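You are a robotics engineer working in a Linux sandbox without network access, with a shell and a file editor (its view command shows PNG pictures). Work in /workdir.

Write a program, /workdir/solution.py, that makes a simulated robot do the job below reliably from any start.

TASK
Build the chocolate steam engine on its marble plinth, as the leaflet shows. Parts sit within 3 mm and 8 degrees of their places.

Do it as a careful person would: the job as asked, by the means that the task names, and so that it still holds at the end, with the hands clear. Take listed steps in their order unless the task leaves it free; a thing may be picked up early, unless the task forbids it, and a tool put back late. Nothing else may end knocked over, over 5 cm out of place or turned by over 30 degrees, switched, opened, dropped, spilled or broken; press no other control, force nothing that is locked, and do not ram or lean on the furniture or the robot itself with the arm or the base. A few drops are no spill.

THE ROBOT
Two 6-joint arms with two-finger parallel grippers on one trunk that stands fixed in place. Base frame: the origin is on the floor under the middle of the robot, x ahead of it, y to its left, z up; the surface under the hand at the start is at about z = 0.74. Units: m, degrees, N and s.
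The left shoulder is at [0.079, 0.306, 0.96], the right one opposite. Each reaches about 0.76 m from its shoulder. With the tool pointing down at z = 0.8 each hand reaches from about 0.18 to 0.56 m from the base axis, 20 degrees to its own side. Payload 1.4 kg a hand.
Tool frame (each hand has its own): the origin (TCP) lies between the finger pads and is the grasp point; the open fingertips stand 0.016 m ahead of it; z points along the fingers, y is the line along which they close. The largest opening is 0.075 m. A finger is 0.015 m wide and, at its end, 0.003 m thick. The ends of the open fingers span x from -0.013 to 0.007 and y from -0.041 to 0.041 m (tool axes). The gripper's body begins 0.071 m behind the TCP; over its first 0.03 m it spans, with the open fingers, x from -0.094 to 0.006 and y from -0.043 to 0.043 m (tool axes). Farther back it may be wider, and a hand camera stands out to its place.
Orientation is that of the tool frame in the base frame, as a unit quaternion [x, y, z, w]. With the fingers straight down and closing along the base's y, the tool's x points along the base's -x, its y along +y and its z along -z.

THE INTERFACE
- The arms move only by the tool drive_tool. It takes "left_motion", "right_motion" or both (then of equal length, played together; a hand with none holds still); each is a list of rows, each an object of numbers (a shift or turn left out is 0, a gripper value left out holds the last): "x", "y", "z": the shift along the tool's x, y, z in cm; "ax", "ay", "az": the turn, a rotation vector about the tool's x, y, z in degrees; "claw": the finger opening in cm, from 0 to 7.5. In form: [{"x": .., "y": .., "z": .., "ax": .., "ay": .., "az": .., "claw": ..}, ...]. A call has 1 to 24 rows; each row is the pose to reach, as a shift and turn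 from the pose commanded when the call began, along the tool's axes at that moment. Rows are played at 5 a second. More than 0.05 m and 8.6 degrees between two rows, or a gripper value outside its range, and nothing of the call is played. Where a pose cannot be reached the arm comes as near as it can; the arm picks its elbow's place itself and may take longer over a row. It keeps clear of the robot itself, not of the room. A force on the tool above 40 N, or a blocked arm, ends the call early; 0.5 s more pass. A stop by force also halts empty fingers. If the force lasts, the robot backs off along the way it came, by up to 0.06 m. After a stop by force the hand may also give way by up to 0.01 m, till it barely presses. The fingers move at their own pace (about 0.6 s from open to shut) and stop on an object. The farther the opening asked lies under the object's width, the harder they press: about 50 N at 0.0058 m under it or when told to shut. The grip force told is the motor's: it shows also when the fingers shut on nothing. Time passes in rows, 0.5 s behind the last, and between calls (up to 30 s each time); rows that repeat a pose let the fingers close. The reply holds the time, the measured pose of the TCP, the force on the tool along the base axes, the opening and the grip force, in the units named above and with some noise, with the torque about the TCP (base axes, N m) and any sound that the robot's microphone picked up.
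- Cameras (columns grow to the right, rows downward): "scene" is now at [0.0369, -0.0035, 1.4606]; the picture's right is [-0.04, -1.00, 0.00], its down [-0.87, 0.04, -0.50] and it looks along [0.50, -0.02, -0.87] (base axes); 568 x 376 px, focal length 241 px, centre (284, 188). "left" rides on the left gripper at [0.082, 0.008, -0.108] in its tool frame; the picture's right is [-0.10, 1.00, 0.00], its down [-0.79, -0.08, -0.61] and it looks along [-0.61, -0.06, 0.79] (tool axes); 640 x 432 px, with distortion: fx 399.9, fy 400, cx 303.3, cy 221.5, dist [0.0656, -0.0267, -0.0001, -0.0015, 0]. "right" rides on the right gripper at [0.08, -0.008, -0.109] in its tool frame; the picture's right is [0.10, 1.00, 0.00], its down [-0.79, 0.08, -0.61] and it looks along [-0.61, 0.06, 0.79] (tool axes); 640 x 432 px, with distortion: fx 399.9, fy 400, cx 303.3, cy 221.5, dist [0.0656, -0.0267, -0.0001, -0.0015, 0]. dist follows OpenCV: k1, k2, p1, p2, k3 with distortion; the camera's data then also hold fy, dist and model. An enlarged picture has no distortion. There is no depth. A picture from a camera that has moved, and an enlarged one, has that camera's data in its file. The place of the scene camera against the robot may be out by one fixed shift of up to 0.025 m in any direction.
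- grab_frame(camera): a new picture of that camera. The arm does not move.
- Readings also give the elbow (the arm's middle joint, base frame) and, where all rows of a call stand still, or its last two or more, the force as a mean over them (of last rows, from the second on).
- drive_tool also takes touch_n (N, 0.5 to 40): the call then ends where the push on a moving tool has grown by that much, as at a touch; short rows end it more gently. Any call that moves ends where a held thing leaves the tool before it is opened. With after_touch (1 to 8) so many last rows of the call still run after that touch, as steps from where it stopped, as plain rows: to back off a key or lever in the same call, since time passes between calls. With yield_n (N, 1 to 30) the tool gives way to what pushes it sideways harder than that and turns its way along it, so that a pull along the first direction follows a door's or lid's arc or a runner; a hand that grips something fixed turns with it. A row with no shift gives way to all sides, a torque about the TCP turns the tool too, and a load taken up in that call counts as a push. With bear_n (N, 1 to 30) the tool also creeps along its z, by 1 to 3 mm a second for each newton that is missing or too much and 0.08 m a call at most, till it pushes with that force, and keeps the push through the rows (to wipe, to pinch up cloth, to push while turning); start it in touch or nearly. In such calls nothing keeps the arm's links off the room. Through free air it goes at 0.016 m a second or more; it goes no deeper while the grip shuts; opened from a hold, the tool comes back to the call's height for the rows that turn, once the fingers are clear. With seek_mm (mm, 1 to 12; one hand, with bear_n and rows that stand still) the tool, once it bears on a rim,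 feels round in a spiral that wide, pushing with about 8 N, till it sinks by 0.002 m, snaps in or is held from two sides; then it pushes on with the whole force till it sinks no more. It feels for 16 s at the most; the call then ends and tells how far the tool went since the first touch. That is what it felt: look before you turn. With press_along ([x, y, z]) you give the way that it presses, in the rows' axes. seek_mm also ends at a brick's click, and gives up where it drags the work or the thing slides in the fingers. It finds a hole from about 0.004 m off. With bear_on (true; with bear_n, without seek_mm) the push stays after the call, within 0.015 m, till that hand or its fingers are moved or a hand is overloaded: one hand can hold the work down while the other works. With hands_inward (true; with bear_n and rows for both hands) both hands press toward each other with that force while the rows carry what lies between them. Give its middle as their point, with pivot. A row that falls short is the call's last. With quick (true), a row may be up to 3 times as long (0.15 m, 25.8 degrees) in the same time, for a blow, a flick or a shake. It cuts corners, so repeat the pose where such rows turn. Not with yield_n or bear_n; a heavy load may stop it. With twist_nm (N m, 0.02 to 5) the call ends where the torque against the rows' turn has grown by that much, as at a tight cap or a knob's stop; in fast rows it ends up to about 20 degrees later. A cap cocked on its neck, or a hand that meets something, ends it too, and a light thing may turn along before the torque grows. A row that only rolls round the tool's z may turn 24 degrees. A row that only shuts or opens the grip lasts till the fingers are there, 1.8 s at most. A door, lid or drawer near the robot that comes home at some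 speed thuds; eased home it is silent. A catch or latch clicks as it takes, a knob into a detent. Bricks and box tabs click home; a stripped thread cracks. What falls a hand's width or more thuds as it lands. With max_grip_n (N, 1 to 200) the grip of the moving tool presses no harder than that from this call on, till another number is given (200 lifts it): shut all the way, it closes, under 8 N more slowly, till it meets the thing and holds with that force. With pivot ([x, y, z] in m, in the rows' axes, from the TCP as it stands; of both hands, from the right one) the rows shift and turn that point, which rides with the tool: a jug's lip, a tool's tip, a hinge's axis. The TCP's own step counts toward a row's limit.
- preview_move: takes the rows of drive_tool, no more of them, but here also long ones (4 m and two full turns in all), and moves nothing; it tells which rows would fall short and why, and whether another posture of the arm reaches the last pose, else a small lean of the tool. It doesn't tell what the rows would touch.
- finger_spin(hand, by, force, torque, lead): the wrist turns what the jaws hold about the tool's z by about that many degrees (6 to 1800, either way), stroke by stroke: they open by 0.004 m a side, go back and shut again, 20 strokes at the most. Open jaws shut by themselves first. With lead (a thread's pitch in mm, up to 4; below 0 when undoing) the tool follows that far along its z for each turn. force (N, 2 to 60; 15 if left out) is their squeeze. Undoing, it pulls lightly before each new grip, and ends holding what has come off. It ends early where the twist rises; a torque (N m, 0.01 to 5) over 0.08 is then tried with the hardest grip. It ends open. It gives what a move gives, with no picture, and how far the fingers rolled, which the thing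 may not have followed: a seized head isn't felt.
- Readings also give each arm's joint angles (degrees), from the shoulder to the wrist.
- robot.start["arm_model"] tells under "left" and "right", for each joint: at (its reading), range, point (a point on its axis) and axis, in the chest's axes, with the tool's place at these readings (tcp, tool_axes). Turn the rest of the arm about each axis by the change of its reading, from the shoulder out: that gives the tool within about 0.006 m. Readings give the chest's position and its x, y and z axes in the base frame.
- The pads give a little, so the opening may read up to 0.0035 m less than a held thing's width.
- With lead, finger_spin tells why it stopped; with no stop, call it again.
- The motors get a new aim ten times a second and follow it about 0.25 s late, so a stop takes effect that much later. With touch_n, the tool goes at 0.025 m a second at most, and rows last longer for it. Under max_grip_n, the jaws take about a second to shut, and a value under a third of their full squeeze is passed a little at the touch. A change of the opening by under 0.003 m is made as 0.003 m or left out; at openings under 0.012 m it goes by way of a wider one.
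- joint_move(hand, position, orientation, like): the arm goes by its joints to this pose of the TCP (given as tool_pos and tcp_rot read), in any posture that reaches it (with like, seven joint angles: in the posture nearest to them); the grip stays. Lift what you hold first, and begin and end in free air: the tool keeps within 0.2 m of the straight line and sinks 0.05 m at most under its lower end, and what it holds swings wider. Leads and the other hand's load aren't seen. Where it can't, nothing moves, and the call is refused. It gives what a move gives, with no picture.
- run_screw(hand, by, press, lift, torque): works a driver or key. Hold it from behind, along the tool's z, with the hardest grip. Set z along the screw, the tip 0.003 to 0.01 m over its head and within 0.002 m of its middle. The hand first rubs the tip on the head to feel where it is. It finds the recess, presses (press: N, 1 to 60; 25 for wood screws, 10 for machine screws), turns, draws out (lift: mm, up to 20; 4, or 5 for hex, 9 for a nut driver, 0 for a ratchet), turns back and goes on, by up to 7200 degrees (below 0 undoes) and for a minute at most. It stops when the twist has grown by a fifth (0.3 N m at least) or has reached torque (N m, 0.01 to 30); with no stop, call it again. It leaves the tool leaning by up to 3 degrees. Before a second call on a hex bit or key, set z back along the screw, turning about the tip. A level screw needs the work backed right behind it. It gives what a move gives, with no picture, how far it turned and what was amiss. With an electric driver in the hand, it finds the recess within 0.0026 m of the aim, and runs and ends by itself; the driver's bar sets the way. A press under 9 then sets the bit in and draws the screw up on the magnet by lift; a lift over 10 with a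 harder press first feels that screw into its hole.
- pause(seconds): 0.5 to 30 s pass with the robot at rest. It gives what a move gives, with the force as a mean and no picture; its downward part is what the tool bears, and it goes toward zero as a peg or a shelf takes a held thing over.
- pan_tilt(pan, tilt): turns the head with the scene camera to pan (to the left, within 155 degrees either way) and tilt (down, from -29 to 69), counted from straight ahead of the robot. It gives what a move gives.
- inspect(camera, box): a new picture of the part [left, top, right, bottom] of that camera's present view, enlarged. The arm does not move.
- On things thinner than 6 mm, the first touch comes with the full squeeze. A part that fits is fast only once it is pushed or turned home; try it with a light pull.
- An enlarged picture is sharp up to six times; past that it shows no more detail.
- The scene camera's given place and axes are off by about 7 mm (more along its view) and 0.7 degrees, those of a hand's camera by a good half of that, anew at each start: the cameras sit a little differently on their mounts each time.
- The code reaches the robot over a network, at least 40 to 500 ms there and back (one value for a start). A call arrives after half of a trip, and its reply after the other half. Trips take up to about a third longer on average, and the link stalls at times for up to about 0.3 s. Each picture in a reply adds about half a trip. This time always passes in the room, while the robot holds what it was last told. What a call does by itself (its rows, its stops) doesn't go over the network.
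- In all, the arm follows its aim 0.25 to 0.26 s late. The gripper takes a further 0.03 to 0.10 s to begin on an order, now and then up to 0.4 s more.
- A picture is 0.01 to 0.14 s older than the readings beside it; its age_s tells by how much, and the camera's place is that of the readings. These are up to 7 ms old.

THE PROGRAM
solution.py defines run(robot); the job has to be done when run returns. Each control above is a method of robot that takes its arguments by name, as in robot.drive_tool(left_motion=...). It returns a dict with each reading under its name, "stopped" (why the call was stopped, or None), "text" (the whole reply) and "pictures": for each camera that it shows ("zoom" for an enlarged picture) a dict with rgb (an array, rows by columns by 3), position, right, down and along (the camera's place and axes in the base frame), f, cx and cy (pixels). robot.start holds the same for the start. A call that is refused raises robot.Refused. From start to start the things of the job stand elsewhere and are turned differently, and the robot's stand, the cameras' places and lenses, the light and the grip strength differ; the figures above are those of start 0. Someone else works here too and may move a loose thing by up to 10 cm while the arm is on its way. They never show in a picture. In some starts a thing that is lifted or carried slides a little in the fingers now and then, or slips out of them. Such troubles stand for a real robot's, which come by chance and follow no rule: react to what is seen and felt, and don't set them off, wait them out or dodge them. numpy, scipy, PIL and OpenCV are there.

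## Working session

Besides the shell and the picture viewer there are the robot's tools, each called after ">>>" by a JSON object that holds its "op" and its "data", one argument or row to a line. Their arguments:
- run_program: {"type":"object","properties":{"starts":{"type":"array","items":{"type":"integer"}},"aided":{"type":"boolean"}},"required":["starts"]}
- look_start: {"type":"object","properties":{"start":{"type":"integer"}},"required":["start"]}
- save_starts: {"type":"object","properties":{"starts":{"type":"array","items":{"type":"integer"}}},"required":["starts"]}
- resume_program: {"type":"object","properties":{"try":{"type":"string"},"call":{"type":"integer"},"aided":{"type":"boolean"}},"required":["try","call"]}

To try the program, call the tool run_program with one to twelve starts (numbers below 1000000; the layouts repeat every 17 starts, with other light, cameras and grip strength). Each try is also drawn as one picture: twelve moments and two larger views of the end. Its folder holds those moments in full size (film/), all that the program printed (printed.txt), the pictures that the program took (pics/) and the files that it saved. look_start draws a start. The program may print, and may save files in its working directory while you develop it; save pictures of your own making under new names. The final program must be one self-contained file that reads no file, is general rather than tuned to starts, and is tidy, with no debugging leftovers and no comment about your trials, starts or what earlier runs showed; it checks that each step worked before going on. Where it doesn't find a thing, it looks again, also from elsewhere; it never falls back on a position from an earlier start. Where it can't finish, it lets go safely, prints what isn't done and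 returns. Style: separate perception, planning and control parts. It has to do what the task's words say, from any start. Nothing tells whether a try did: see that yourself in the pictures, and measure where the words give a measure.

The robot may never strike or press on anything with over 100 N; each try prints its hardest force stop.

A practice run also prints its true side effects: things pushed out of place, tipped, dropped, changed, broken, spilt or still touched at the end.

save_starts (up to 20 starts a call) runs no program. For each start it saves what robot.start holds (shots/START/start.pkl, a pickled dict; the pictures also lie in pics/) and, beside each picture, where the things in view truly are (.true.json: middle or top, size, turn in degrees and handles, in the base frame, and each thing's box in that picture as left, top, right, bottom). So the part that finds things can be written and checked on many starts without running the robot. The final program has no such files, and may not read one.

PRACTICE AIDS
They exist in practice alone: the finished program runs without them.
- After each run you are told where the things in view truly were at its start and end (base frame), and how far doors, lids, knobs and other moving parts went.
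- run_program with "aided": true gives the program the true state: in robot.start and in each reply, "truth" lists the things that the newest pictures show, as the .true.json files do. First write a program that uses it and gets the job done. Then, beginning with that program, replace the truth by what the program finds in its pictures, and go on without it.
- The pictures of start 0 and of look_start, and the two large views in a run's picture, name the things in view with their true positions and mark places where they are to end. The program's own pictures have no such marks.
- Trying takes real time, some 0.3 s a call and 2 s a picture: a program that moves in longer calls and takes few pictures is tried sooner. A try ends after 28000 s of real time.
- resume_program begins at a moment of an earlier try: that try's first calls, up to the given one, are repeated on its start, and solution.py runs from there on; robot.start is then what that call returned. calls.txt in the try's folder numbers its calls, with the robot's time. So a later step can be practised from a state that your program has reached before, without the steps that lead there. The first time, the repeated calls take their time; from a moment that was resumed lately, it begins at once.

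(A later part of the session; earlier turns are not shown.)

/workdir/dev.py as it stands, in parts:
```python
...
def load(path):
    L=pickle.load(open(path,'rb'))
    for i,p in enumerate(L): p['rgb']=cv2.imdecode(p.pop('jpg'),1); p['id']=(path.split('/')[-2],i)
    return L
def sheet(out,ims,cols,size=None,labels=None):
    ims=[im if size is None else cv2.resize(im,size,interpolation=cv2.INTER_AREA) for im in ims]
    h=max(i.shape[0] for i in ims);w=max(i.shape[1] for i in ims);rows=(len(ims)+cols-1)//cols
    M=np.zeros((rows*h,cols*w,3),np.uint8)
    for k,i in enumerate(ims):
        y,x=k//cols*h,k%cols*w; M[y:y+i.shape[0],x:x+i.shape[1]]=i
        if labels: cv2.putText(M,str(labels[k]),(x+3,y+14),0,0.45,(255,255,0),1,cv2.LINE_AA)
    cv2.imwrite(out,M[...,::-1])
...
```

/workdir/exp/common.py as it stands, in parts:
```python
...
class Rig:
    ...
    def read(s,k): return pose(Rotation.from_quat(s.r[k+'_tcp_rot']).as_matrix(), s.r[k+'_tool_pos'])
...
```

```bash
cd /workdir && cat src/40_catalogue.py
```

```text
# ======================================================================================
# Catalogue: the parts, where the leaflet puts them, and the hand
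# (lengths in mm; x runs from the engine's front to its rear, z is up)
# ======================================================================================

TABLE_Z, BOARD_HEIGHT = 0.74, 6 * MM
BOTH = (-1, 1)


def peg(x, foot, top, radius):
    return turned([(foot, radius), (top - 1.6, radius), (top, radius - 1.6)], CREAM, (x, 0, 0), n=16)


def mirrored(side, a, b):
    return sorted((side * a, side * b))


def plinth_shape():
    pieces = [block(span(0, 250), span(0, 109.6), (0, 18.9), WHITE), block((109, 118.3), span(0, 59.1), (26.8, 41), RED)]
    pieces += [block(span(30.15 * (k - 3.5), 11.9), span(0, 80), (18.9, 21.6), MILK) for k in range(8)]
    pieces += [block(span(0, 236.2), span(22.6 * s, 7.2), (21.6, 26), DARK) for s in BOTH]
    for x in (slot + 8.4 * s for slot in AXLES for s in BOTH):
        outline = [(18.9, x - 3.1), (44.1, x - 3.1), (47.6, x), (44.1, x + 3.1), (18.9, x + 3.1)]
        pieces.append(prism(outline, span(0, 34.3), 1, DARK))
    for x in (-32.3, 26):
        pieces += [block(span(x, 15.7), span(0, 27.7), (18.9, 61.8), DARK), peg(x, 61.8, 69.3, 4.2)]
    return Shape(pieces)


def wheelset_shape():
    pieces = [turned([(-18.6, 4.2), (18.6, 4.2)], DARK, axis=1, n=16)]
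    for s in BOTH:
        pieces += [turned([(18.6 * s, 16.6), (25 * s, 16.6)], RED, axis=1, n=32),
                   turned([(25 * s, 4.7), (25.6 * s, 4.7)], GOLD, axis=1, n=12)]
    return Shape(pieces)


def footplate_shape():
    pads = [((-67.65, -40.4), span(0, 22.3)), ((-20.4, 6.85), span(0, 22.3)), ((26.4, 37), (8, 19.75)),
            ((37, 59.55), span(0, 39.5)), ((71.15, 95.3), span(0, 45.4))]
    pieces = [block((-99, 101), span(0, 53.9), (0, 8.8), DARK), block((-101.1, -99), span(0, 53.9), (0, 8.8), RED),
              peg(-89.7, 8.8, 18, 3.65)]
    return Shape(pieces + [block(x, y, (8.8, 15.2), CREAM, bevel=1.6) for x, y in pads])


def boiler_shape():
    axis = dict(at=(0, 0, 25.7), axis=0, n=32)
    pieces = [turned([(-46, 19.6), (-44.7, 20.95), (44.7, 20.95), (46, 19.6)], MILK, **axis),
              turned([(-46.7, 17.1), (-45, 17.1)], DARK, **axis), block((-42.3, 41.2), span(0, 31), (0, 11.4), MILK)]
    pieces += [turned([(x - 1.55, 21.5), (x + 1.55, 21.5)], GOLD, **axis) for x in (-17.85, 12.25, 41.35)]
    for x in BOILER_PEGS:
        pieces += [turned([(40, 9.5), (47.7, 9.5)], MILK, (x, 0, 0), n=16), peg(x, 47.7, 56.9, 3.63)]
    return Shape(pieces)


def walls(length, width, thickness, heights, material):
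    x, y = length / 2, width / 2
    return [piece for s in BOTH for piece in (block(mirrored(s, x - thickness, x), (-y, y), heights, material),
                                              block((-x, x), mirrored(s, y - thickness, y), heights, material))]


def cab_shape():
    pieces = walls(42.3, 48.3, 3.83, (0, 29.8), RED) + walls(42.3, 48.3, 3.83, (47.5, 55.9), RED)
    for s, t in itertools.product(BOTH, BOTH):
        pieces += [block(mirrored(s, 17.32, 21.15), mirrored(t, 14.4, 24.15), (29.8, 47.5), RED),
                   block(mirrored(s, 12.4, 21.15), mirrored(t, 20.32, 24.15), (29.8, 47.5), RED)]
    return Shape(pieces)


def bunker_shape():
    return Shape(walls(32.1, 53.2, 3.25, (0, 23.6), MILK) + [block(span(0, 31), span(0, 52), (7, 10.8), MILK),
                                                             block(span(0, 31), span(0, 2.5), (10.8, 19.9), MILK)])


def roof_shape():
    arch = [(-27, 7), (27, 7), (27, 10.5), (14.9, 15.9), (0, 17.4), (-14.9, 15.9), (-27, 10.5)]
    return Shape([prism(arch, span(0, 48), 0, CREAM), block(span(0, 33.2), span(0, 39.2), (0, 7), CREAM)])


def leaflet_shape():
    return Shape([prism([(0, 0), (267, 154), (0, 308)], span(0, 432), 1, WHITE)])


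def turns_about(axis, count):
    return pose(rot(np.arange(count)[:, None] * 2 * np.pi / count * axis))


@dataclass(eq=False)
class Kind:
    """A sort of part. It can rest with any of downs pointing down; a pinch is (point, closing axis, width, cost)."""
    name: str
    shape: Shape
    symmetries: np.ndarray
    downs: list
    pinches: list
    grip_n: float = 10

    def rests(self):
        """Its poses of rest, with the middle over the origin of a level floor."""
        for down in self.downs:
            R = turn_between(down, -Z)
            middle = R @ self.shape.centre
            yield pose(R, [-middle[0], -middle[1], -(self.shape.corners @ R[2]).min()])

    def turned_rests(self, step):
        """The poses of rest at all headings, that far apart, which its symmetries leave distinct."""
        for rest in self.rests():
            keeps_level = np.sum(self.symmetries[:, :3, :3] @ rest[2, :3] @ rest[2, :3] > 0.999)
            yield pose(rot(np.arange(0, 2 * np.pi / keeps_level - 1e-6, step)[:, None] * Z)) @ rest


def round_kind(name, profiles, material, downs, pinches, grip_n=8):
    return Kind(name, Shape([turned(profile, material) for profile in profiles]), turns_about(Z, 24), downs,
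                [((0, 0, height), Y, width, cost) for height, width, cost in pinches], grip_n)


AXLES, BOILER_PEGS = (-56.2, -8.2, 56.2), (-32.4, -2.3, 26.85)
ONCE, TWICE = turns_about(Z, 1), turns_about(Z, 2)
LEAFLET = Kind("leaflet", leaflet_shape(), ONCE, [-Z], [])
PLINTH = Kind("plinth", plinth_shape(), ONCE, [-Z], [])
WHEELSET = Kind("wheelset", wheelset_shape(), (TWICE[:, None] @ turns_about(Y, 24)).reshape(-1, 4, 4), [-Z, Y],
                [((0, 0, 0), Y, 51.2, 0), ((0, 21.8, 0), X, 33.2, 1), ((0, 0, 0), X, 8.4, 1)])
FOOTPLATE = Kind("footplate", footplate_shape(), ONCE, [-Z, Z, Y, -Y],
                 [((x, 0, 6), s * Y, 53.9, (x / 22) ** 2) for x in (0, -18, 18, -40, 40, -75, 75) for s in BOTH], 25)
BOILER = Kind("boiler", boiler_shape(), ONCE, [-Z, X, -X, (0, 1, -0.26), (0, -1, -0.26)],
              [((x, 0, 25.7), s * Y, 42, (x / 18) ** 2) for x in (0, -12, 12, -30, 30) for s in BOTH]
              + [((-2.3, 0, 28.4), s * Z, 56.9, 2) for s in BOTH], 25)
CAB = Kind("cab", cab_shape(), TWICE, [-Z, Z, X, Y],
           [((0, 0, z), axis, width, cost) for axis, width in ((X, 42.3), (Y, 48.3))
            for z, cost in ((26, 0), (50, 0.5), (10, 0.5))]
           + [((s * 12, 0, 52), Y, 48.3, 2) for s in BOTH] + [((0, s * 14, 52), X, 42.3, 2) for s in BOTH], 12)
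BUNKER = Kind("bunker", bunker_shape(), TWICE, [-Z, Z, X, Y],
              [((0, 0, z), axis, width, cost) for axis, width in ((X, 32.1), (Y, 53.2)) for z, cost in ((12, 0), (19, 0.3))]
              + [((s * 9, 0, 19), Y, 53.2, 2) for s in BOTH] + [((0, s * 16, 19), X, 32.1, 2) for s in BOTH], 12)
ROOF = Kind("roof", roof_shape(), TWICE, [-Z, Z, X],
            [((0, 0, 12), X, 48, 0), ((0, 0, 9), Y, 54, 1)]
            + [((0, s * 14, 12), X, 48, 2) for s in BOTH] + [((s * 15, 0, 9), Y, 54, 2.5) for s in BOTH], 12)
FUNNEL = round_kind("funnel", [[(0, 8.65), (21.8, 8.65)], [(21.8, 8.65), (31.5, 12.6), (37.3, 13)]], DARK,
                    [-Z, Z, (1, 0, -0.125)], [(33, 25.8, 0), (12, 17.3, 0)])
STEAM_DOME = round_kind("steam dome", [[(0, 11.4), (12.6, 11.4), (18.5, 9.1), (20.7, 6.5), (22, 3)]], GOLD,
                        [-Z, X], [(8, 22.8, 0)])
SAND_DOME = round_kind("sand dome", [[(0, 9), (12.9, 9), (17, 5)]], CREAM, [-Z, Z, X], [(8.5, 18, 0)])
LAMP = round_kind("lamp", [[(0, 8), (15.9, 8), (20.8, 4)]], YELLOW, [-Z, Z, X], [(10, 16, 0)])
TRUFFLE = round_kind("truffle", [[(0, 7.9), (3, 10), (17.9, 10), (23, 7.8), (24, 3)]], DARK, [-Z, X],
                     [(12, 20, 0), (17, 20, 0.2)], 5)


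@dataclass(eq=False)
class Seat:
    """Where a part goes on its carrier, and how far above that it first meets what guides it."""
    kind: Kind
    carrier: Kind
    place: tuple
    entry: float


STEPS = [[Seat(WHEELSET, PLINTH, (x, 0, 42.6), 20) for x in AXLES],
         [Seat(FOOTPLATE, PLINTH, (-4.05, 0, 61.8), 7.5)],
         [Seat(BOILER, FOOTPLATE, (-29.85, 0, 8.8), 6.5)],
         [Seat(BUNKER, FOOTPLATE, (83.2, 0, 8.8), 6.5), Seat(CAB, FOOTPLATE, (43, 0, 8.8), 6.5)],
         [Seat(LAMP, FOOTPLATE, (-89.7, 0, 8.8), 9.2)]
         + [Seat(kind, BOILER, (x, 0, 47.7), 9.2) for kind, x in zip((FUNNEL, STEAM_DOME, SAND_DOME), BOILER_PEGS)],
         [Seat(TRUFFLE, BUNKER, (0, 12.3 * s, 10.8), 13) for s in BOTH] + [Seat(ROOF, CAB, (0, 0, 48.9), 7)]]
SEATS = [seat for step in STEPS for seat in step]

# Sections of a finger across the tool's z: z, least and greatest x, inner and outer face from the pad
FINGER = np.array([(16, -1, 4.4, 0, 2.9), (13, -6.9, 6, 0, 2.7), (0, -18.3, 6, 0, 5), (-10, -26.4, 6, 0.4, 6.7),
                   (-16, -31.4, 6, 0.7, 8.4), (-22, -36.1, 6, 0.9, 11.1), (-35, -52.4, 6, 2.8, 16.5),
                   (-46, -94, 6, 3, 26), (-62, -94, 6, 3.5, 28)])
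CAMERA_MOUNTS = {"left": ((80, 7.8, -108.5), (-0.098, 0.995, 0), (-0.609, -0.0595, 0.791)),
                 "right": ((80, -7.8, -109.5), (0.098, 0.995, 0), (-0.609, 0.0595, 0.791))}


def camera_pose(position, right, along):
    along = unit(along)
    down = unit(np.cross(along, right))
    return pose(np.stack([np.cross(down, along), down, along], 1), position)


def nominal_mount(side):
    position, right, along = CAMERA_MOUNTS[side]
    return camera_pose(np.array(position) * MM, right, along)


def finger_shape(gap, sections=len(FINGER)):
    """The two fingers at that opening (in m), in the tool frame, from the tip back to the given section."""
    pieces = []
    for s in BOTH:
        rings = [rectangle((x0, x1), mirrored(s, gap / MM / 2 + inner, gap / MM / 2 + outer), z)
                 for z, x0, x1, inner, outer in FINGER[:sections]]
        pieces += [Piece(rings[k:k + 2], GREY) for k in range(sections - 1)]
    return Shape(pieces)


PALM = Shape([block((-95, 8), span(0, 140), (-85, -58), GREY)])
```

```bash
cd /workdir && cat src/50_fitting.py dev.py exp/common.py
```

```text
# ======================================================================================
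# Perception: fitting poses to the edges in pictures
# ======================================================================================

def spread_of(shift_sd, turn_sd):
    """Covariance of a pose step from its standard deviations (one or three for each)."""
    return np.diag(np.concatenate([np.broadcast_to(shift_sd, 3), np.broadcast_to(turn_sd, 3)]) ** 2)


@dataclass(eq=False)
class Body:
    """A pose with its covariance (in its own axes) and, unless it is a camera, a shape."""
    pose: np.ndarray
    shape: Shape = None
    spread: np.ndarray = None


class View:
    """A picture without distortion, taken by a camera body."""

    def __init__(self, picture, camera):
        self.rgb = picture["rgb"]
        self.smooth = cv2.GaussianBlur(self.rgb.astype(np.float32), (0, 0), 0.7)
        self.f, self.middle = picture["f"], np.array([picture["cx"], picture["cy"]]) - 0.5
        self.size = np.array(self.rgb.shape[1::-1])
        self.camera = camera

    def pixels(self, local):
        return local[..., :2] / np.maximum(local[..., 2:], 1e-6) * self.f + self.middle

    def project(self, points):
        return self.pixels(apply(inv(self.camera.pose), points))

    def rays(self, pixels):
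        return unit(np.concatenate([(pixels - self.middle) / self.f, np.ones_like(pixels[..., :1])], -1)) \
            @ self.camera.pose[:3, :3].T

    def holds(self, pixels, margin=0.0):
        return np.all((pixels >= margin) & (pixels <= self.size - 1 - margin), -1)

    def cast(self, pixels, bodies):
        return Hits(self.camera.pose[:3, 3], self.rays(pixels), bodies)

    def colours(self, pixels):
        return cv2.remap(self.smooth, pixels.astype(np.float32), None, cv2.INTER_LINEAR,
                         borderMode=cv2.BORDER_REPLICATE)


class Edges:
    """Points on the edges of one body that a view should show, with the picture's edges found near them."""

    def __init__(self, view, body, bodies, reach, most=400):
        self.view, self.body = view, body
        self._sample(bodies, most)
        if len(self.points):
            self._search(int(np.ceil(reach)))

    def _sample(self, bodies, most):
        view, shape = self.view, self.body.shape
        to_camera = inv(view.camera.pose) @ self.body.pose
        eye = inv(to_camera)[:3, 3]
        facing = np.einsum("ekj,ej->ek", shape.edge_normals, eye - shape.edge_ends[:, 0]) > 0
        ends = apply(to_camera, shape.edge_ends)
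        chosen = np.flatnonzero(((facing[:, 0] != facing[:, 1]) | (facing[:, 0] & shape.edge_sharp))
                                & (ends[..., 2].min(1) > 0.03))
        run = np.diff(view.pixels(ends[chosen]), axis=1)[:, 0]
        length = np.linalg.norm(run, axis=1)
        total = np.cumsum(length)
        marks = np.arange(1.5, length.sum(), 3.0)
        which = np.searchsorted(total, marks)
        share = ((total[which] - marks) / length[which])[:, None]
        local = ends[chosen[which], 0] * share + ends[chosen[which], 1] * (1 - share)
        keep = np.flatnonzero(view.holds(view.pixels(local), 4))
        keep = keep[::len(keep) // (3 * most) + 1]
        keep = keep[1 / np.maximum(view.cast(view.pixels(local[keep]), bodies).nearness, 1e-6)
                    > np.linalg.norm(local[keep], axis=1) - 0.3 * MM]
        pixels, normals = view.pixels(local[keep]), unit(run[which[keep]]) @ np.array([[0, 1], [-1, 0]])
        beside = np.maximum(1.5, 0.4 * MM * view.f / local[keep, 2:])
        one, other = [view.cast(pixels + s * beside * normals, bodies) for s in (-1, 1)]
        own = bodies.index(self.body)
        depth = np.linalg.norm(local[keep], axis=1)
        covered = [(h.owner != own) & (h.nearness * (depth - 3 * MM) > 1) for h in (one, other)]
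        differs = (one.material != other.material) | (np.sum(one.normal * other.normal, 1) < 0.7)
        good = differs & ((one.owner == own) | (other.owner == own)) & ~covered[0] & ~covered[1]
        keep = keep[good]
        self.edge, self.share = chosen[which[keep]], share[keep]
        self.points, self.pixels, self.normals = apply(inv(to_camera), local[keep]), pixels[good], normals[good]
        self.materials = np.stack([one.material[good], other.material[good]], 1)
        self.per_metre = view.f / local[keep, 2]

    def _search(self, reach):
        across = np.arange(-reach - 5, reach + 6)
        line = self.pixels[:, None] + across[:, None] * self.normals[:, None]
        tangent = self.normals[:, None, ::-1] * (1, -1)
        profile = sum(self.view.colours(line + s * tangent) for s in (-1.2, 0, 1.2)) / 3
        slope = np.linalg.norm(profile[:, 2:] - profile[:, :-2], axis=-1)
        before, here, after = slope[:, 3:-5], slope[:, 4:-4], slope[:, 5:-3]
        peak = (here > before) & (here >= after) & self.view.holds(line[:, 5:-5], 2)
        self.offsets = across[5:-5] + 0.5 * (before - after) / np.minimum(before - 2 * here + after, -1e-6) * peak
        self.strength = peak * here ** 2 / (here ** 2 + 12 ** 2) * (here > 4) * self._plausible(profile)

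    def _plausible(self, profile):
        return np.where(self.materials[:, :1] == self.materials[:, 1:], 0.4, 1.0)

    def match(self, width):
        """Camera-frame points, their distance in pixels to the best edge within about width, and its weight."""
        local = apply(inv(self.view.camera.pose) @ self.body.pose, self.points)
        miss = np.sum((self.view.pixels(local) - self.pixels) * self.normals, 1)[:, None] - self.offsets
        width = np.maximum(width, 0.25 * MM * self.per_metre)[:, None]
        weight = self.strength * np.exp(-0.5 * (miss / width) ** 2)
        best = weight.argmax(1)[:, None]
        return local, np.take_along_axis(miss, best, 1)[:, 0], np.take_along_axis(weight, best, 1)[:, 0]

    def linearise(self, width):
        """Residuals, their weights, and their derivatives by a step of the camera and of the body."""
        local, miss, weight = self.match(width)
        pull = np.column_stack([self.normals, -np.sum(self.normals * local[:, :2], 1) / local[:, 2]])
        pull *= self.view.f / local[:, 2:]
        on_body = pull @ self.view.camera.pose[:3, :3].T @ self.body.pose[:3, :3]
        variance = 4 * (0.4 ** 2 + (0.15 * MM * self.per_metre) ** 2) + (width - 1) ** 2
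        return (miss, weight / variance, -np.hstack([pull, np.cross(local, pull)]),
                np.hstack([on_body, np.cross(self.points, on_body)]))

    def support(self):
        """Summed weight of the edges between two materials that the picture confirms, and their number."""
        if not len(self.points):
            return 0.0, 0
        clear = self.materials[:, 0] != self.materials[:, 1]
        return float(np.minimum(2 * self.match(1.2)[2][clear], 1).sum()), int(clear.sum())


def fit(views, bodies, measured, free, reaches=(12, 5, 3)):
    """Move the free bodies and cameras, against their priors, till the measured bodies' edges lie on the views'."""
    priors = [(b.pose.copy(), np.linalg.inv(b.spread)) for b in free]
    slots = {b: slice(6 * i, 6 * i + 6) for i, b in enumerate(free)}
    for reach in reaches:
        edges = [Edges(v, b, bodies, reach + 1) for v in views for b in measured]
        for width in np.geomspace(reach / 2, max(reach / 5, 1.0), 4):
            H, g = np.zeros((6 * len(free),) * 2), np.zeros(6 * len(free))
            for b, (mean, information) in zip(free, priors):
                H[slots[b], slots[b]] = information
                g[slots[b]] = information @ pose_step(inv(mean) @ b.pose)
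            for e in edges:
                if len(e.points):
                    miss, weight, *blocks = e.linearise(width)
                    used = [(slots[b], J) for b, J in zip((e.view.camera, e.body), blocks) if b in slots]
                    for row, J in used:
                        g[row] += J.T @ (weight * miss)
                        for column, K in used:
                            H[row, column] += J.T @ (weight[:, None] * K)
            steps = np.linalg.solve(H, -g)
            for b in free:
                b.pose = b.pose @ step_pose(steps[slots[b]])
    covariance = np.linalg.inv(H)
    for b in free:
        b.spread = covariance[slots[b], slots[b]]
    return edges
from lib import *
import pickle,glob,os,time
np.set_printoptions(precision=2,suppress=True,linewidth=200)
def load(path):
    L=pickle.load(open(path,'rb'))
    for i,p in enumerate(L): p['rgb']=cv2.imdecode(p.pop('jpg'),1); p['id']=(path.split('/')[-2],i)
    return L
def sheet(out,ims,cols,size=None,labels=None):
    ims=[im if size is None else cv2.resize(im,size,interpolation=cv2.INTER_AREA) for im in ims]
    h=max(i.shape[0] for i in ims);w=max(i.shape[1] for i in ims);rows=(len(ims)+cols-1)//cols
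    M=np.zeros((rows*h,cols*w,3),np.uint8)
    for k,i in enumerate(ims):
        y,x=k//cols*h,k%cols*w; M[y:y+i.shape[0],x:x+i.shape[1]]=i
        if labels: cv2.putText(M,str(labels[k]),(x+3,y+14),0,0.45,(255,255,0),1,cv2.LINE_AA)
    cv2.imwrite(out,M[...,::-1])
def bright(im,g=0.7): return (255*(im/255.)**g).astype(np.uint8)
def cam_of(p): return pose(np.stack([p['right'],p['down'],p['along']],1),p['position'])
def undist(p):
    if 'dist' not in p: return p
    K=np.array([[p['f'],0,p['cx']-.5],[0,p['fy'],p['cy']-.5],[0,0,1]]); K2=K.copy(); K2[1,1]=p['f']
    q=dict(p); q['rgb']=cv2.undistort(p['rgb'],K,np.array(p['dist']),None,K2); del q['dist']; return q
def ortho3(T):
    T=T.copy(); u,s,v=np.linalg.svd(T[:3,:3]); T[:3,:3]=u@v; return T
def draw(view,edges,scale=1,g=.65,crop=None,pad=25):
    im=cv2.resize(bright(view.rgb,g),None,fx=scale,fy=scale,interpolation=cv2.INTER_CUBIC); allp=[]
    for e in edges:
        if e.view is not view or not len(e.points): continue
        loc,miss,w=e.match(1.2); px=(view.pixels(loc)+.5)*scale-.5; allp.append(px)
        for u,k in zip(px,w): cv2.circle(im,tuple(int(round(c*8)) for c in u),8,(0,255,0) if k>.2 else (255,0,255),-1,cv2.LINE_AA,3)
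    if crop and allp:
        px=np.vstack(allp); c=(px.min(0)+px.max(0))/2; r=max((px.max(0)-px.min(0))/2/np.array(crop)*max(crop))+pad; s=max(crop)/2/r
        im=cv2.warpAffine(im,np.array([[s,0,crop[0]/2-s*c[0]],[0,s,crop[1]/2-s*c[1]]]),crop,flags=cv2.INTER_AREA)
    return im
import pickle, time
class Rig:
    """Minimal open-loop driver for data collection."""
    def __init__(s, robot):
        s.robot=robot; s.r=robot.start; s.cmd={k:s.read(k) for k in SIDES}; s.log=[]
    def read(s,k): return pose(Rotation.from_quat(s.r[k+'_tcp_rot']).as_matrix(), s.r[k+'_tool_pos'])
    def q(s,k): return inverse(k,s.read(k))[0]
    def jm(s,k,T):
        s.r=s.robot.joint_move(hand=k,position=T[:3,3].tolist(),orientation=Rotation.from_matrix(T[:3,:3]).as_quat().tolist()); s.cmd[k]=T.copy()
    def rows(s,k,Ts,claw=None,**kw):
        for i in range(0,len(Ts),24):
            rows=[]
            for T in Ts[i:i+24]:
                d=pose_step(inv(s.cmd[k])@T)
                row=dict(zip(['x','y','z','ax','ay','az'],np.r_[d[:3]*100,d[3:]/DEG].tolist()))
                if claw is not None: row['claw']=claw*100
                rows.append(row)
            s.r=s.robot.drive_tool(**{k+'_motion':rows},**kw); s.cmd[k]=Ts[i:i+24][-1].copy()
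            if s.r['stopped'] or 'reach' in s.r['text']: print('!!',s.r['stopped'],[l for l in s.r['text'].split('\n') if 'reach' in l])
    def line(s,k,T,step=0.04,**kw):
        d,a=pose_gap(s.cmd[k],T); n=int(max(d/step,a/(7*DEG)))+1
        s.rows(k,blend(s.cmd[k],T,np.arange(1,n+1)/n),**kw)
    def joints(s,k,T,**kw):
        q0=inverse(k,s.cmd[k])[0]; q1=inverse(k,T)[0]
        for n in range(1,200):
            Ts=forward(k,q0+(q1-q0)*np.linspace(0,1,n+1)[:,None]); d,a=pose_gap(Ts[:-1],Ts[1:])
            if d.max()<0.045 and a.max()<8*DEG: break
        s.rows(k,Ts[1:],**kw)
    def pic(s,cam,box=None,tag=None):
        r=s.robot.grab_frame(camera=cam) if box is None else s.robot.inspect(camera=cam,box=[float(b) for b in box])
        p=dict(r['pictures'][cam if box is None else 'zoom'])
        p['jpg']=cv2.imencode('.png',p['rgb'])[1]; rgb=p.pop('rgb')
        p.update(cam=cam,tag=tag,truth=r.get('truth'),read={k:v for k,v in s.r.items() if k not in('pictures','text','truth')},cmd={k:v.copy() for k,v in s.cmd.items()})
        s.log.append(p); return dict(p,rgb=rgb)
    def save(s,name='log.pkl'): pickle.dump(s.log,open(name,'wb'))
def cam_of(p): return pose(np.stack([p['right'],p['down'],p['along']],1),p['position'])
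def tool_dir(az,tilt,roll):
    return rot(Z*az)@rot(Y*(np.pi/2-tilt))@rot(X*roll)@TOOL_AT_ZERO
CAM_NOM={'left':([0.080,0.0078,-0.1085],[-0.098,0.995,0],[-0.609,-0.0595,0.791]),'right':([0.080,-0.0078,-0.1095],[0.098,0.995,0],[-0.609,0.0595,0.791])}
def mount(k):
    p,r,a=CAM_NOM[k]; a=unit(a); d=unit(np.cross(a,r)); return pose(np.stack([np.cross(d,a),d,a],1),p)
def park(g):
    for k,s in (('left',1),('right',-1)):
        g.joints(k,forward(k,np.array([s*80,-10,112,70,0,0])*DEG))
def survey(g):
    g.r=g.robot.pan_tilt(pan=0,tilt=56); g.r=g.robot.pause(seconds=0.5)
    p=g.pic('scene',tag='full'); C=cam_of(p); truth=list(p['truth'] or [])
    for x in (0.34,0.66):
        for y in (0.52,0.17,-0.17,-0.48):
            P=np.array([[x+a*.19,y+b*.21,z] for a in(-1,1) for b in(-1,1) for z in(.74,.79)]); c=apply(inv(C),P); u=c[:,:2]/c[:,2:]*p['f']+[p['cx'],p['cy']]
            b=np.r_[np.maximum(u.min(0),0),np.minimum(u.max(0),[568,376])]
            t=g.pic('scene',b,tag='tile'); truth+=t['truth'] or []
    out={}
    for t in truth: out[(t['name'],tuple(t['centre']))]=t
    return p,list(out.values())
def zoom_on(g,cam,p,P,rad,tag):
    c=apply(inv(cam_of(p)),P); u=c[:2]/c[2]*p['f']+[p['cx'],p['cy']]; r=rad/c[2]*p['f']; W,H=(568,376) if cam=='scene' else (640,432)
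    r=min(max(r,H/12),H/2); u=np.clip(u,[r*W/H,r],[W-r*W/H,H-r])
    return g.pic(cam,[u[0]-r*W/H,u[1]-r,u[0]+r*W/H,u[1]+r],tag)
def views(k,P,dist,n,rng,zmin=0.85):
    N=4000; M=mount(k); base=np.arctan2(*(P-ARM_BASE[k])[1::-1])
    Rs=rot(Z*(base+rng.uniform(-1.5,1.5,(N,1))))@rot(Y*(np.pi/2-rng.uniform(-.6,.6,(N,1))))@rot(X*rng.uniform(-3,3,(N,1)))@TOOL_AT_ZERO
    look=apply(M,unit([0.02,-0.22,1])*dist)
    T=pose(Rs,P-Rs@look); q,room=inverse(k,T); cam=(T@M)[:,:3,3]
    ok=(room>6*DEG)&(T[:,2,3]>zmin)&(cam[:,2]>zmin+.02)&(T[:,0,3]<0.62)&(T[:,0,3]>0.15)&(abs(q[:,4])<50*DEG)
    T,q,d=T[ok],q[ok],unit(cam[ok]-P)
    if not len(T): return []
    pick=[int(np.argmax(d[:,2]))]
    while len(pick)<n: pick.append(int(np.argmin((d@d[pick].T).max(1))))
    return [T[i] for i in sorted(pick,key=lambda i:q[i,5])]
```

```bash
cd /workdir; ls start0/pics runs runs/007_start10 runs/007_start10/* | head -80; cat shots/0/pics/*scene*.true.json | head -c 2500; ls shots/0 shots/0/pics
```

```text
runs/007_start10/calls.txt
runs/007_start10/film.png
runs/007_start10/log.pkl
runs/007_start10/printed.txt
runs/007_start10/solution.py

runs:
002_start1
003_start0
004_start0
006_start0
006_start5
007_start10
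007_start11
007_start13
007_start15
008_start13
008_start2
008_start6
009_start0
009_start2

runs/007_start10:
calls.txt
film
film.png
log.pkl
pics
printed.txt
solution.py

runs/007_start10/film:
00_0s.png
01_16s.png
02_26s.png
03_43s.png
04_60s.png
05_71s.png
06_87s.png
07_98s.png
08_116s.png
09_137s.png
10_152s.png
11_171s.png

runs/007_start10/pics:
000_left.json
000_left.png
000_right.json
000_right.png
000_scene.json
000_scene.png
001_left.json
001_left.png
002_right.json
002_right.png
008_scene.json
008_scene.png
009_zoom.json
009_zoom.png
010_zoom.json
010_zoom.png
011_zoom.json
011_zoom.png
012_zoom.json
012_zoom.png
013_zoom.json
013_zoom.png
014_zoom.json
014_zoom.png
015_zoom.json
015_zoom.png
016_zoom.json
016_zoom.png
017_zoom.json
017_zoom.png
018_zoom.json
018_zoom.png
019_zoom.json
019_zoom.png
{"time_s": 0.0, "things": [{"name": "marble track plinth", "centre": [0.492, -0.061, 0.774], "size": [0.25, 0.11, 0.069], "yaw": -99.0, "tilt": 0, "foot_top_z": [0.74, 0.809], "box": [253, 159, 329, 195]}, {"name": "chocolate wheelset", "centre": [0.56, 0.29, 0.763], "size": [0.034, 0.051, 0.034], "yaw": -113.0, "tilt": 0, "foot_top_z": [0.746, 0.78], "box": [182, 152, 198, 169]}, {"name": "chocolate wheelset", "centre": [0.287, 0.057, 0.757], "size": [0.034, 0.051, 0.034], "yaw": -167.0, "tilt": 0, "foot_top_z": [0.74, 0.774], "box": [246, 226, 265, 241]}, {"name": "chocolate wheelset", "centre": [0.332, 0.334, 0.757], "size": [0.034, 0.051, 0.034], "yaw": -22.0, "tilt": 76, "foot_top_z": [0.736, 0.778], "box": [153, 215, 175, 231]}, {"name": "chocolate footplate", "centre": [0.678, 0.377, 0.755], "size": [0.202, 0.054, 0.018], "yaw": -7.0, "tilt": 0, "foot_top_z": [0.746, 0.764], "box": [156, 117, 187, 160]}, {"name": "chocolate boiler", "centre": [0.669, 0.073,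 0.768], "size": [0.092, 0.042, 0.057], "yaw": 153.0, "tilt": 0, "foot_top_z": [0.74, 0.797], "box": [242, 122, 264, 148]}, {"name": "steam dome", "centre": [0.605, -0.163, 0.751], "size": [0.023, 0.023, 0.022], "yaw": 129.0, "tilt": 0, "foot_top_z": [0.74, 0.762], "box": [314, 146, 321, 153]}, {"name": "chocolate lamp", "centre": [0.379, -0.262, 0.75], "size": [0.016, 0.016, 0.021], "yaw": 96.0, "tilt": 0, "foot_top_z": [0.74, 0.761], "box": [353, 200, 359, 207]}, {"name": "chocolate cab", "centre": [0.572, -0.379, 0.774], "size": [0.042, 0.048, 0.056], "yaw": 86.0, "tilt": 0, "foot_top_z": [0.746, 0.802], "box": [374, 140, 390, 161]}, {"name": "cab roof", "centre": [0.675, 0.283, 0.755], "size": [0.048, 0.054, 0.018], "yaw": 143.0, "tilt": 0, "foot_top_z": [0.746, 0.764], "box": [187, 129, 207, 144]}, {"name": "coal bunker", "centre": [0.513, -0.453, 0.758], "size": [0.032, 0.053, 0.024], "yaw": -93.0, "tilt": 0, "foot_top_z": [0.746, 0.77], "box": [396, 158, 403, 173]}, {"name": "coal truffle", "centre": [0.346, -0.347, 0.752], "size": [0.02, 0.02, 0.024], "yaw": 6.0, "tilt": 0, "foot_top_z": [0.74, 0.764], "box": [380, 208, 388, 216]}, {"name": "coal truffle", "centre": [0.464, -0.35, 0.758], "size": [0.02, 0.02, 0.024], "yaw": -68.0, "tilt": 0, "foot_top_z": [0.746, 0.77], "box": [373, 176, 381, 183]}, {"name": "parts board", "centre": [0.578, 0.271, 0.745], "size": [0.27, 0.25, 0.01], "yaw": -88.0, "tilt": 0, "foot_top_z": [0.74, 0.749], "box": [153, 131, 236, 192]}, {"name": "parts board", shots/0:
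pics
start.pkl

shots/0/pics:
000_left.json
000_left.png
000_left.true.json
000_right.json
000_right.png
000_right.true.json
000_scene.json
000_scene.png
000_scene.true.json
```

View /workdir/start0/pics/000_scene.png

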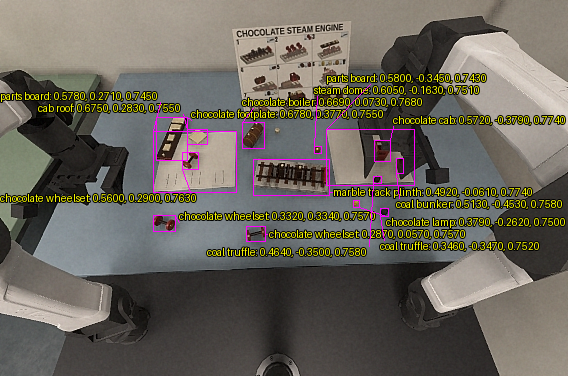

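```bash
cd /workdir && git status 2>&1 | head -3; cat > tmp/t.py <<'E'
import sys; sys.path.insert(0,'/workdir')
from dev import *
L=load('runs/007_start10/log.pkl')
for i,p in enumerate(L): print(i,p['cam'],p['tag'],p['rgb'].shape,round(p['f']),round(p['cx']),round(p['cy']), 'dist' in p) if i<22 else None
print(len(L), L[3].keys())
sheet('tmp/a.png',[p['rgb'] for p in L if p['tag']=='tile'],4,size=(480,360))
E
python3 -c "exec(open('tmp/t.py').read())"
```

```text
bash: line 64: git: command not found
0 left fingers (432, 640, 3) 400 303 222 True
1 right fingers (432, 640, 3) 400 303 222 True
2 scene full (376, 568, 3) 270 284 188 False
3 scene tile (376, 568, 3) 736 774 23 False
4 scene tile (376, 568, 3) 736 486 23 False
5 scene tile (376, 568, 3) 736 83 23 False
6 scene tile (376, 568, 3) 737 -207 24 False
7 scene tile (376, 568, 3) 918 839 292 False
8 scene tile (376, 568, 3) 1074 513 310 False
9 scene tile (376, 568, 3) 1075 56 310 False
10 scene tile (376, 568, 3) 937 -239 294 False
11 scene ('scene', {'name': 'marble track plinth', 'centre': [0.482, 0.037, 0.774], 'size': [0.25, 0.11, 0.069], 'yaw': -93.0, 'tilt': 0, 'foot_top_z': [0.74, 0.809]}) (376, 568, 3) 893 325 163 False
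12 scene ('scene', {'name': 'chocolate wheelset', 'centre': [0.37, 0.12, 0.757], 'size': [0.034, 0.051, 0.034], 'yaw': 48.0, 'tilt': 0, 'foot_top_z': [0.74, 0.774]}) (376, 568, 3) 1619 537 -75 False
13 scene ('scene', {'name': 'chocolate wheelset', 'centre': [0.519, 0.424, 0.763], 'size': [0.034, 0.051, 0.034], 'yaw': 0.0, 'tilt': 0, 'foot_top_z': [0.746, 0.78]}) (376, 568, 3) 1619 1094 191 False
14 scene ('scene', {'name': 'chocolate wheelset', 'centre': [0.28, 0.4, 0.757], 'size': [0.034, 0.051, 0.034], 'yaw': 148.0, 'tilt': 0, 'foot_top_z': [0.74, 0.774]}) (376, 568, 3) 1619 1183 -262 False
15 scene ('scene', {'name': 'chocolate footplate', 'centre': [0.634, 0.207, 0.755], 'size': [0.202, 0.054, 0.018], 'yaw': 86.0, 'tilt': 0, 'foot_top_z': [0.746, 0.764]}) (376, 568, 3) 1184 551 307 False
16 scene ('scene', {'name': 'chocolate boiler', 'centre': [0.742, 0.397, 0.768], 'size': [0.092, 0.042, 0.057], 'yaw': -53.0, 'tilt': 0, 'foot_top_z': [0.74, 0.797]}) (376, 568, 3) 1619 948 504 False
17 scene ('scene', {'name': 'chocolate funnel', 'centre': [0.476, -0.438, 0.751], 'size': [0.026, 0.026, 0.037], 'yaw': -167.0, 'tilt': 82, 'foot_top_z': [0.731, 0.771]}) (376, 568, 3) 1619 -564 110 False
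18 scene ('scene', {'name': 'steam dome', 'centre': [0.27, -0.232, 0.751], 'size': [0.023, 0.023, 0.022], 'yaw': -17.0, 'tilt': 0, 'foot_top_z': [0.74, 0.762]}) (376, 568, 3) 1619 -237 -287 False
19 scene ('scene', {'name': 'sand dome', 'centre': [0.354, -0.159, 0.748], 'size': [0.018, 0.018, 0.017], 'yaw': 162.0, 'tilt': 0, 'foot_top_z': [0.74, 0.757]}) (376, 568, 3) 1619 -50 -114 False
20 scene ('scene', {'name': 'chocolate cab', 'centre': [0.812, -0.222, 0.768], 'size': [0.042, 0.048, 0.056], 'yaw': 149.0, 'tilt': 0, 'foot_top_z': [0.74, 0.796]}) (376, 568, 3) 1621 -72 586 False
21 scene ('scene', {'name': 'cab roof', 'centre': [0.336, 0.513, 0.749], 'size': [0.048, 0.054, 0.018], 'yaw': -173.0, 'tilt': 0, 'foot_top_z': [0.74, 0.758]}) (376, 568, 3) 1619 1380 -150 False
90 dict_keys(['position', 'right', 'down', 'along', 'f', 'cx', 'cy', 'age_s', 'cam', 'tag', 'truth', 'read', 'cmd', 'rgb', 'id'])
```

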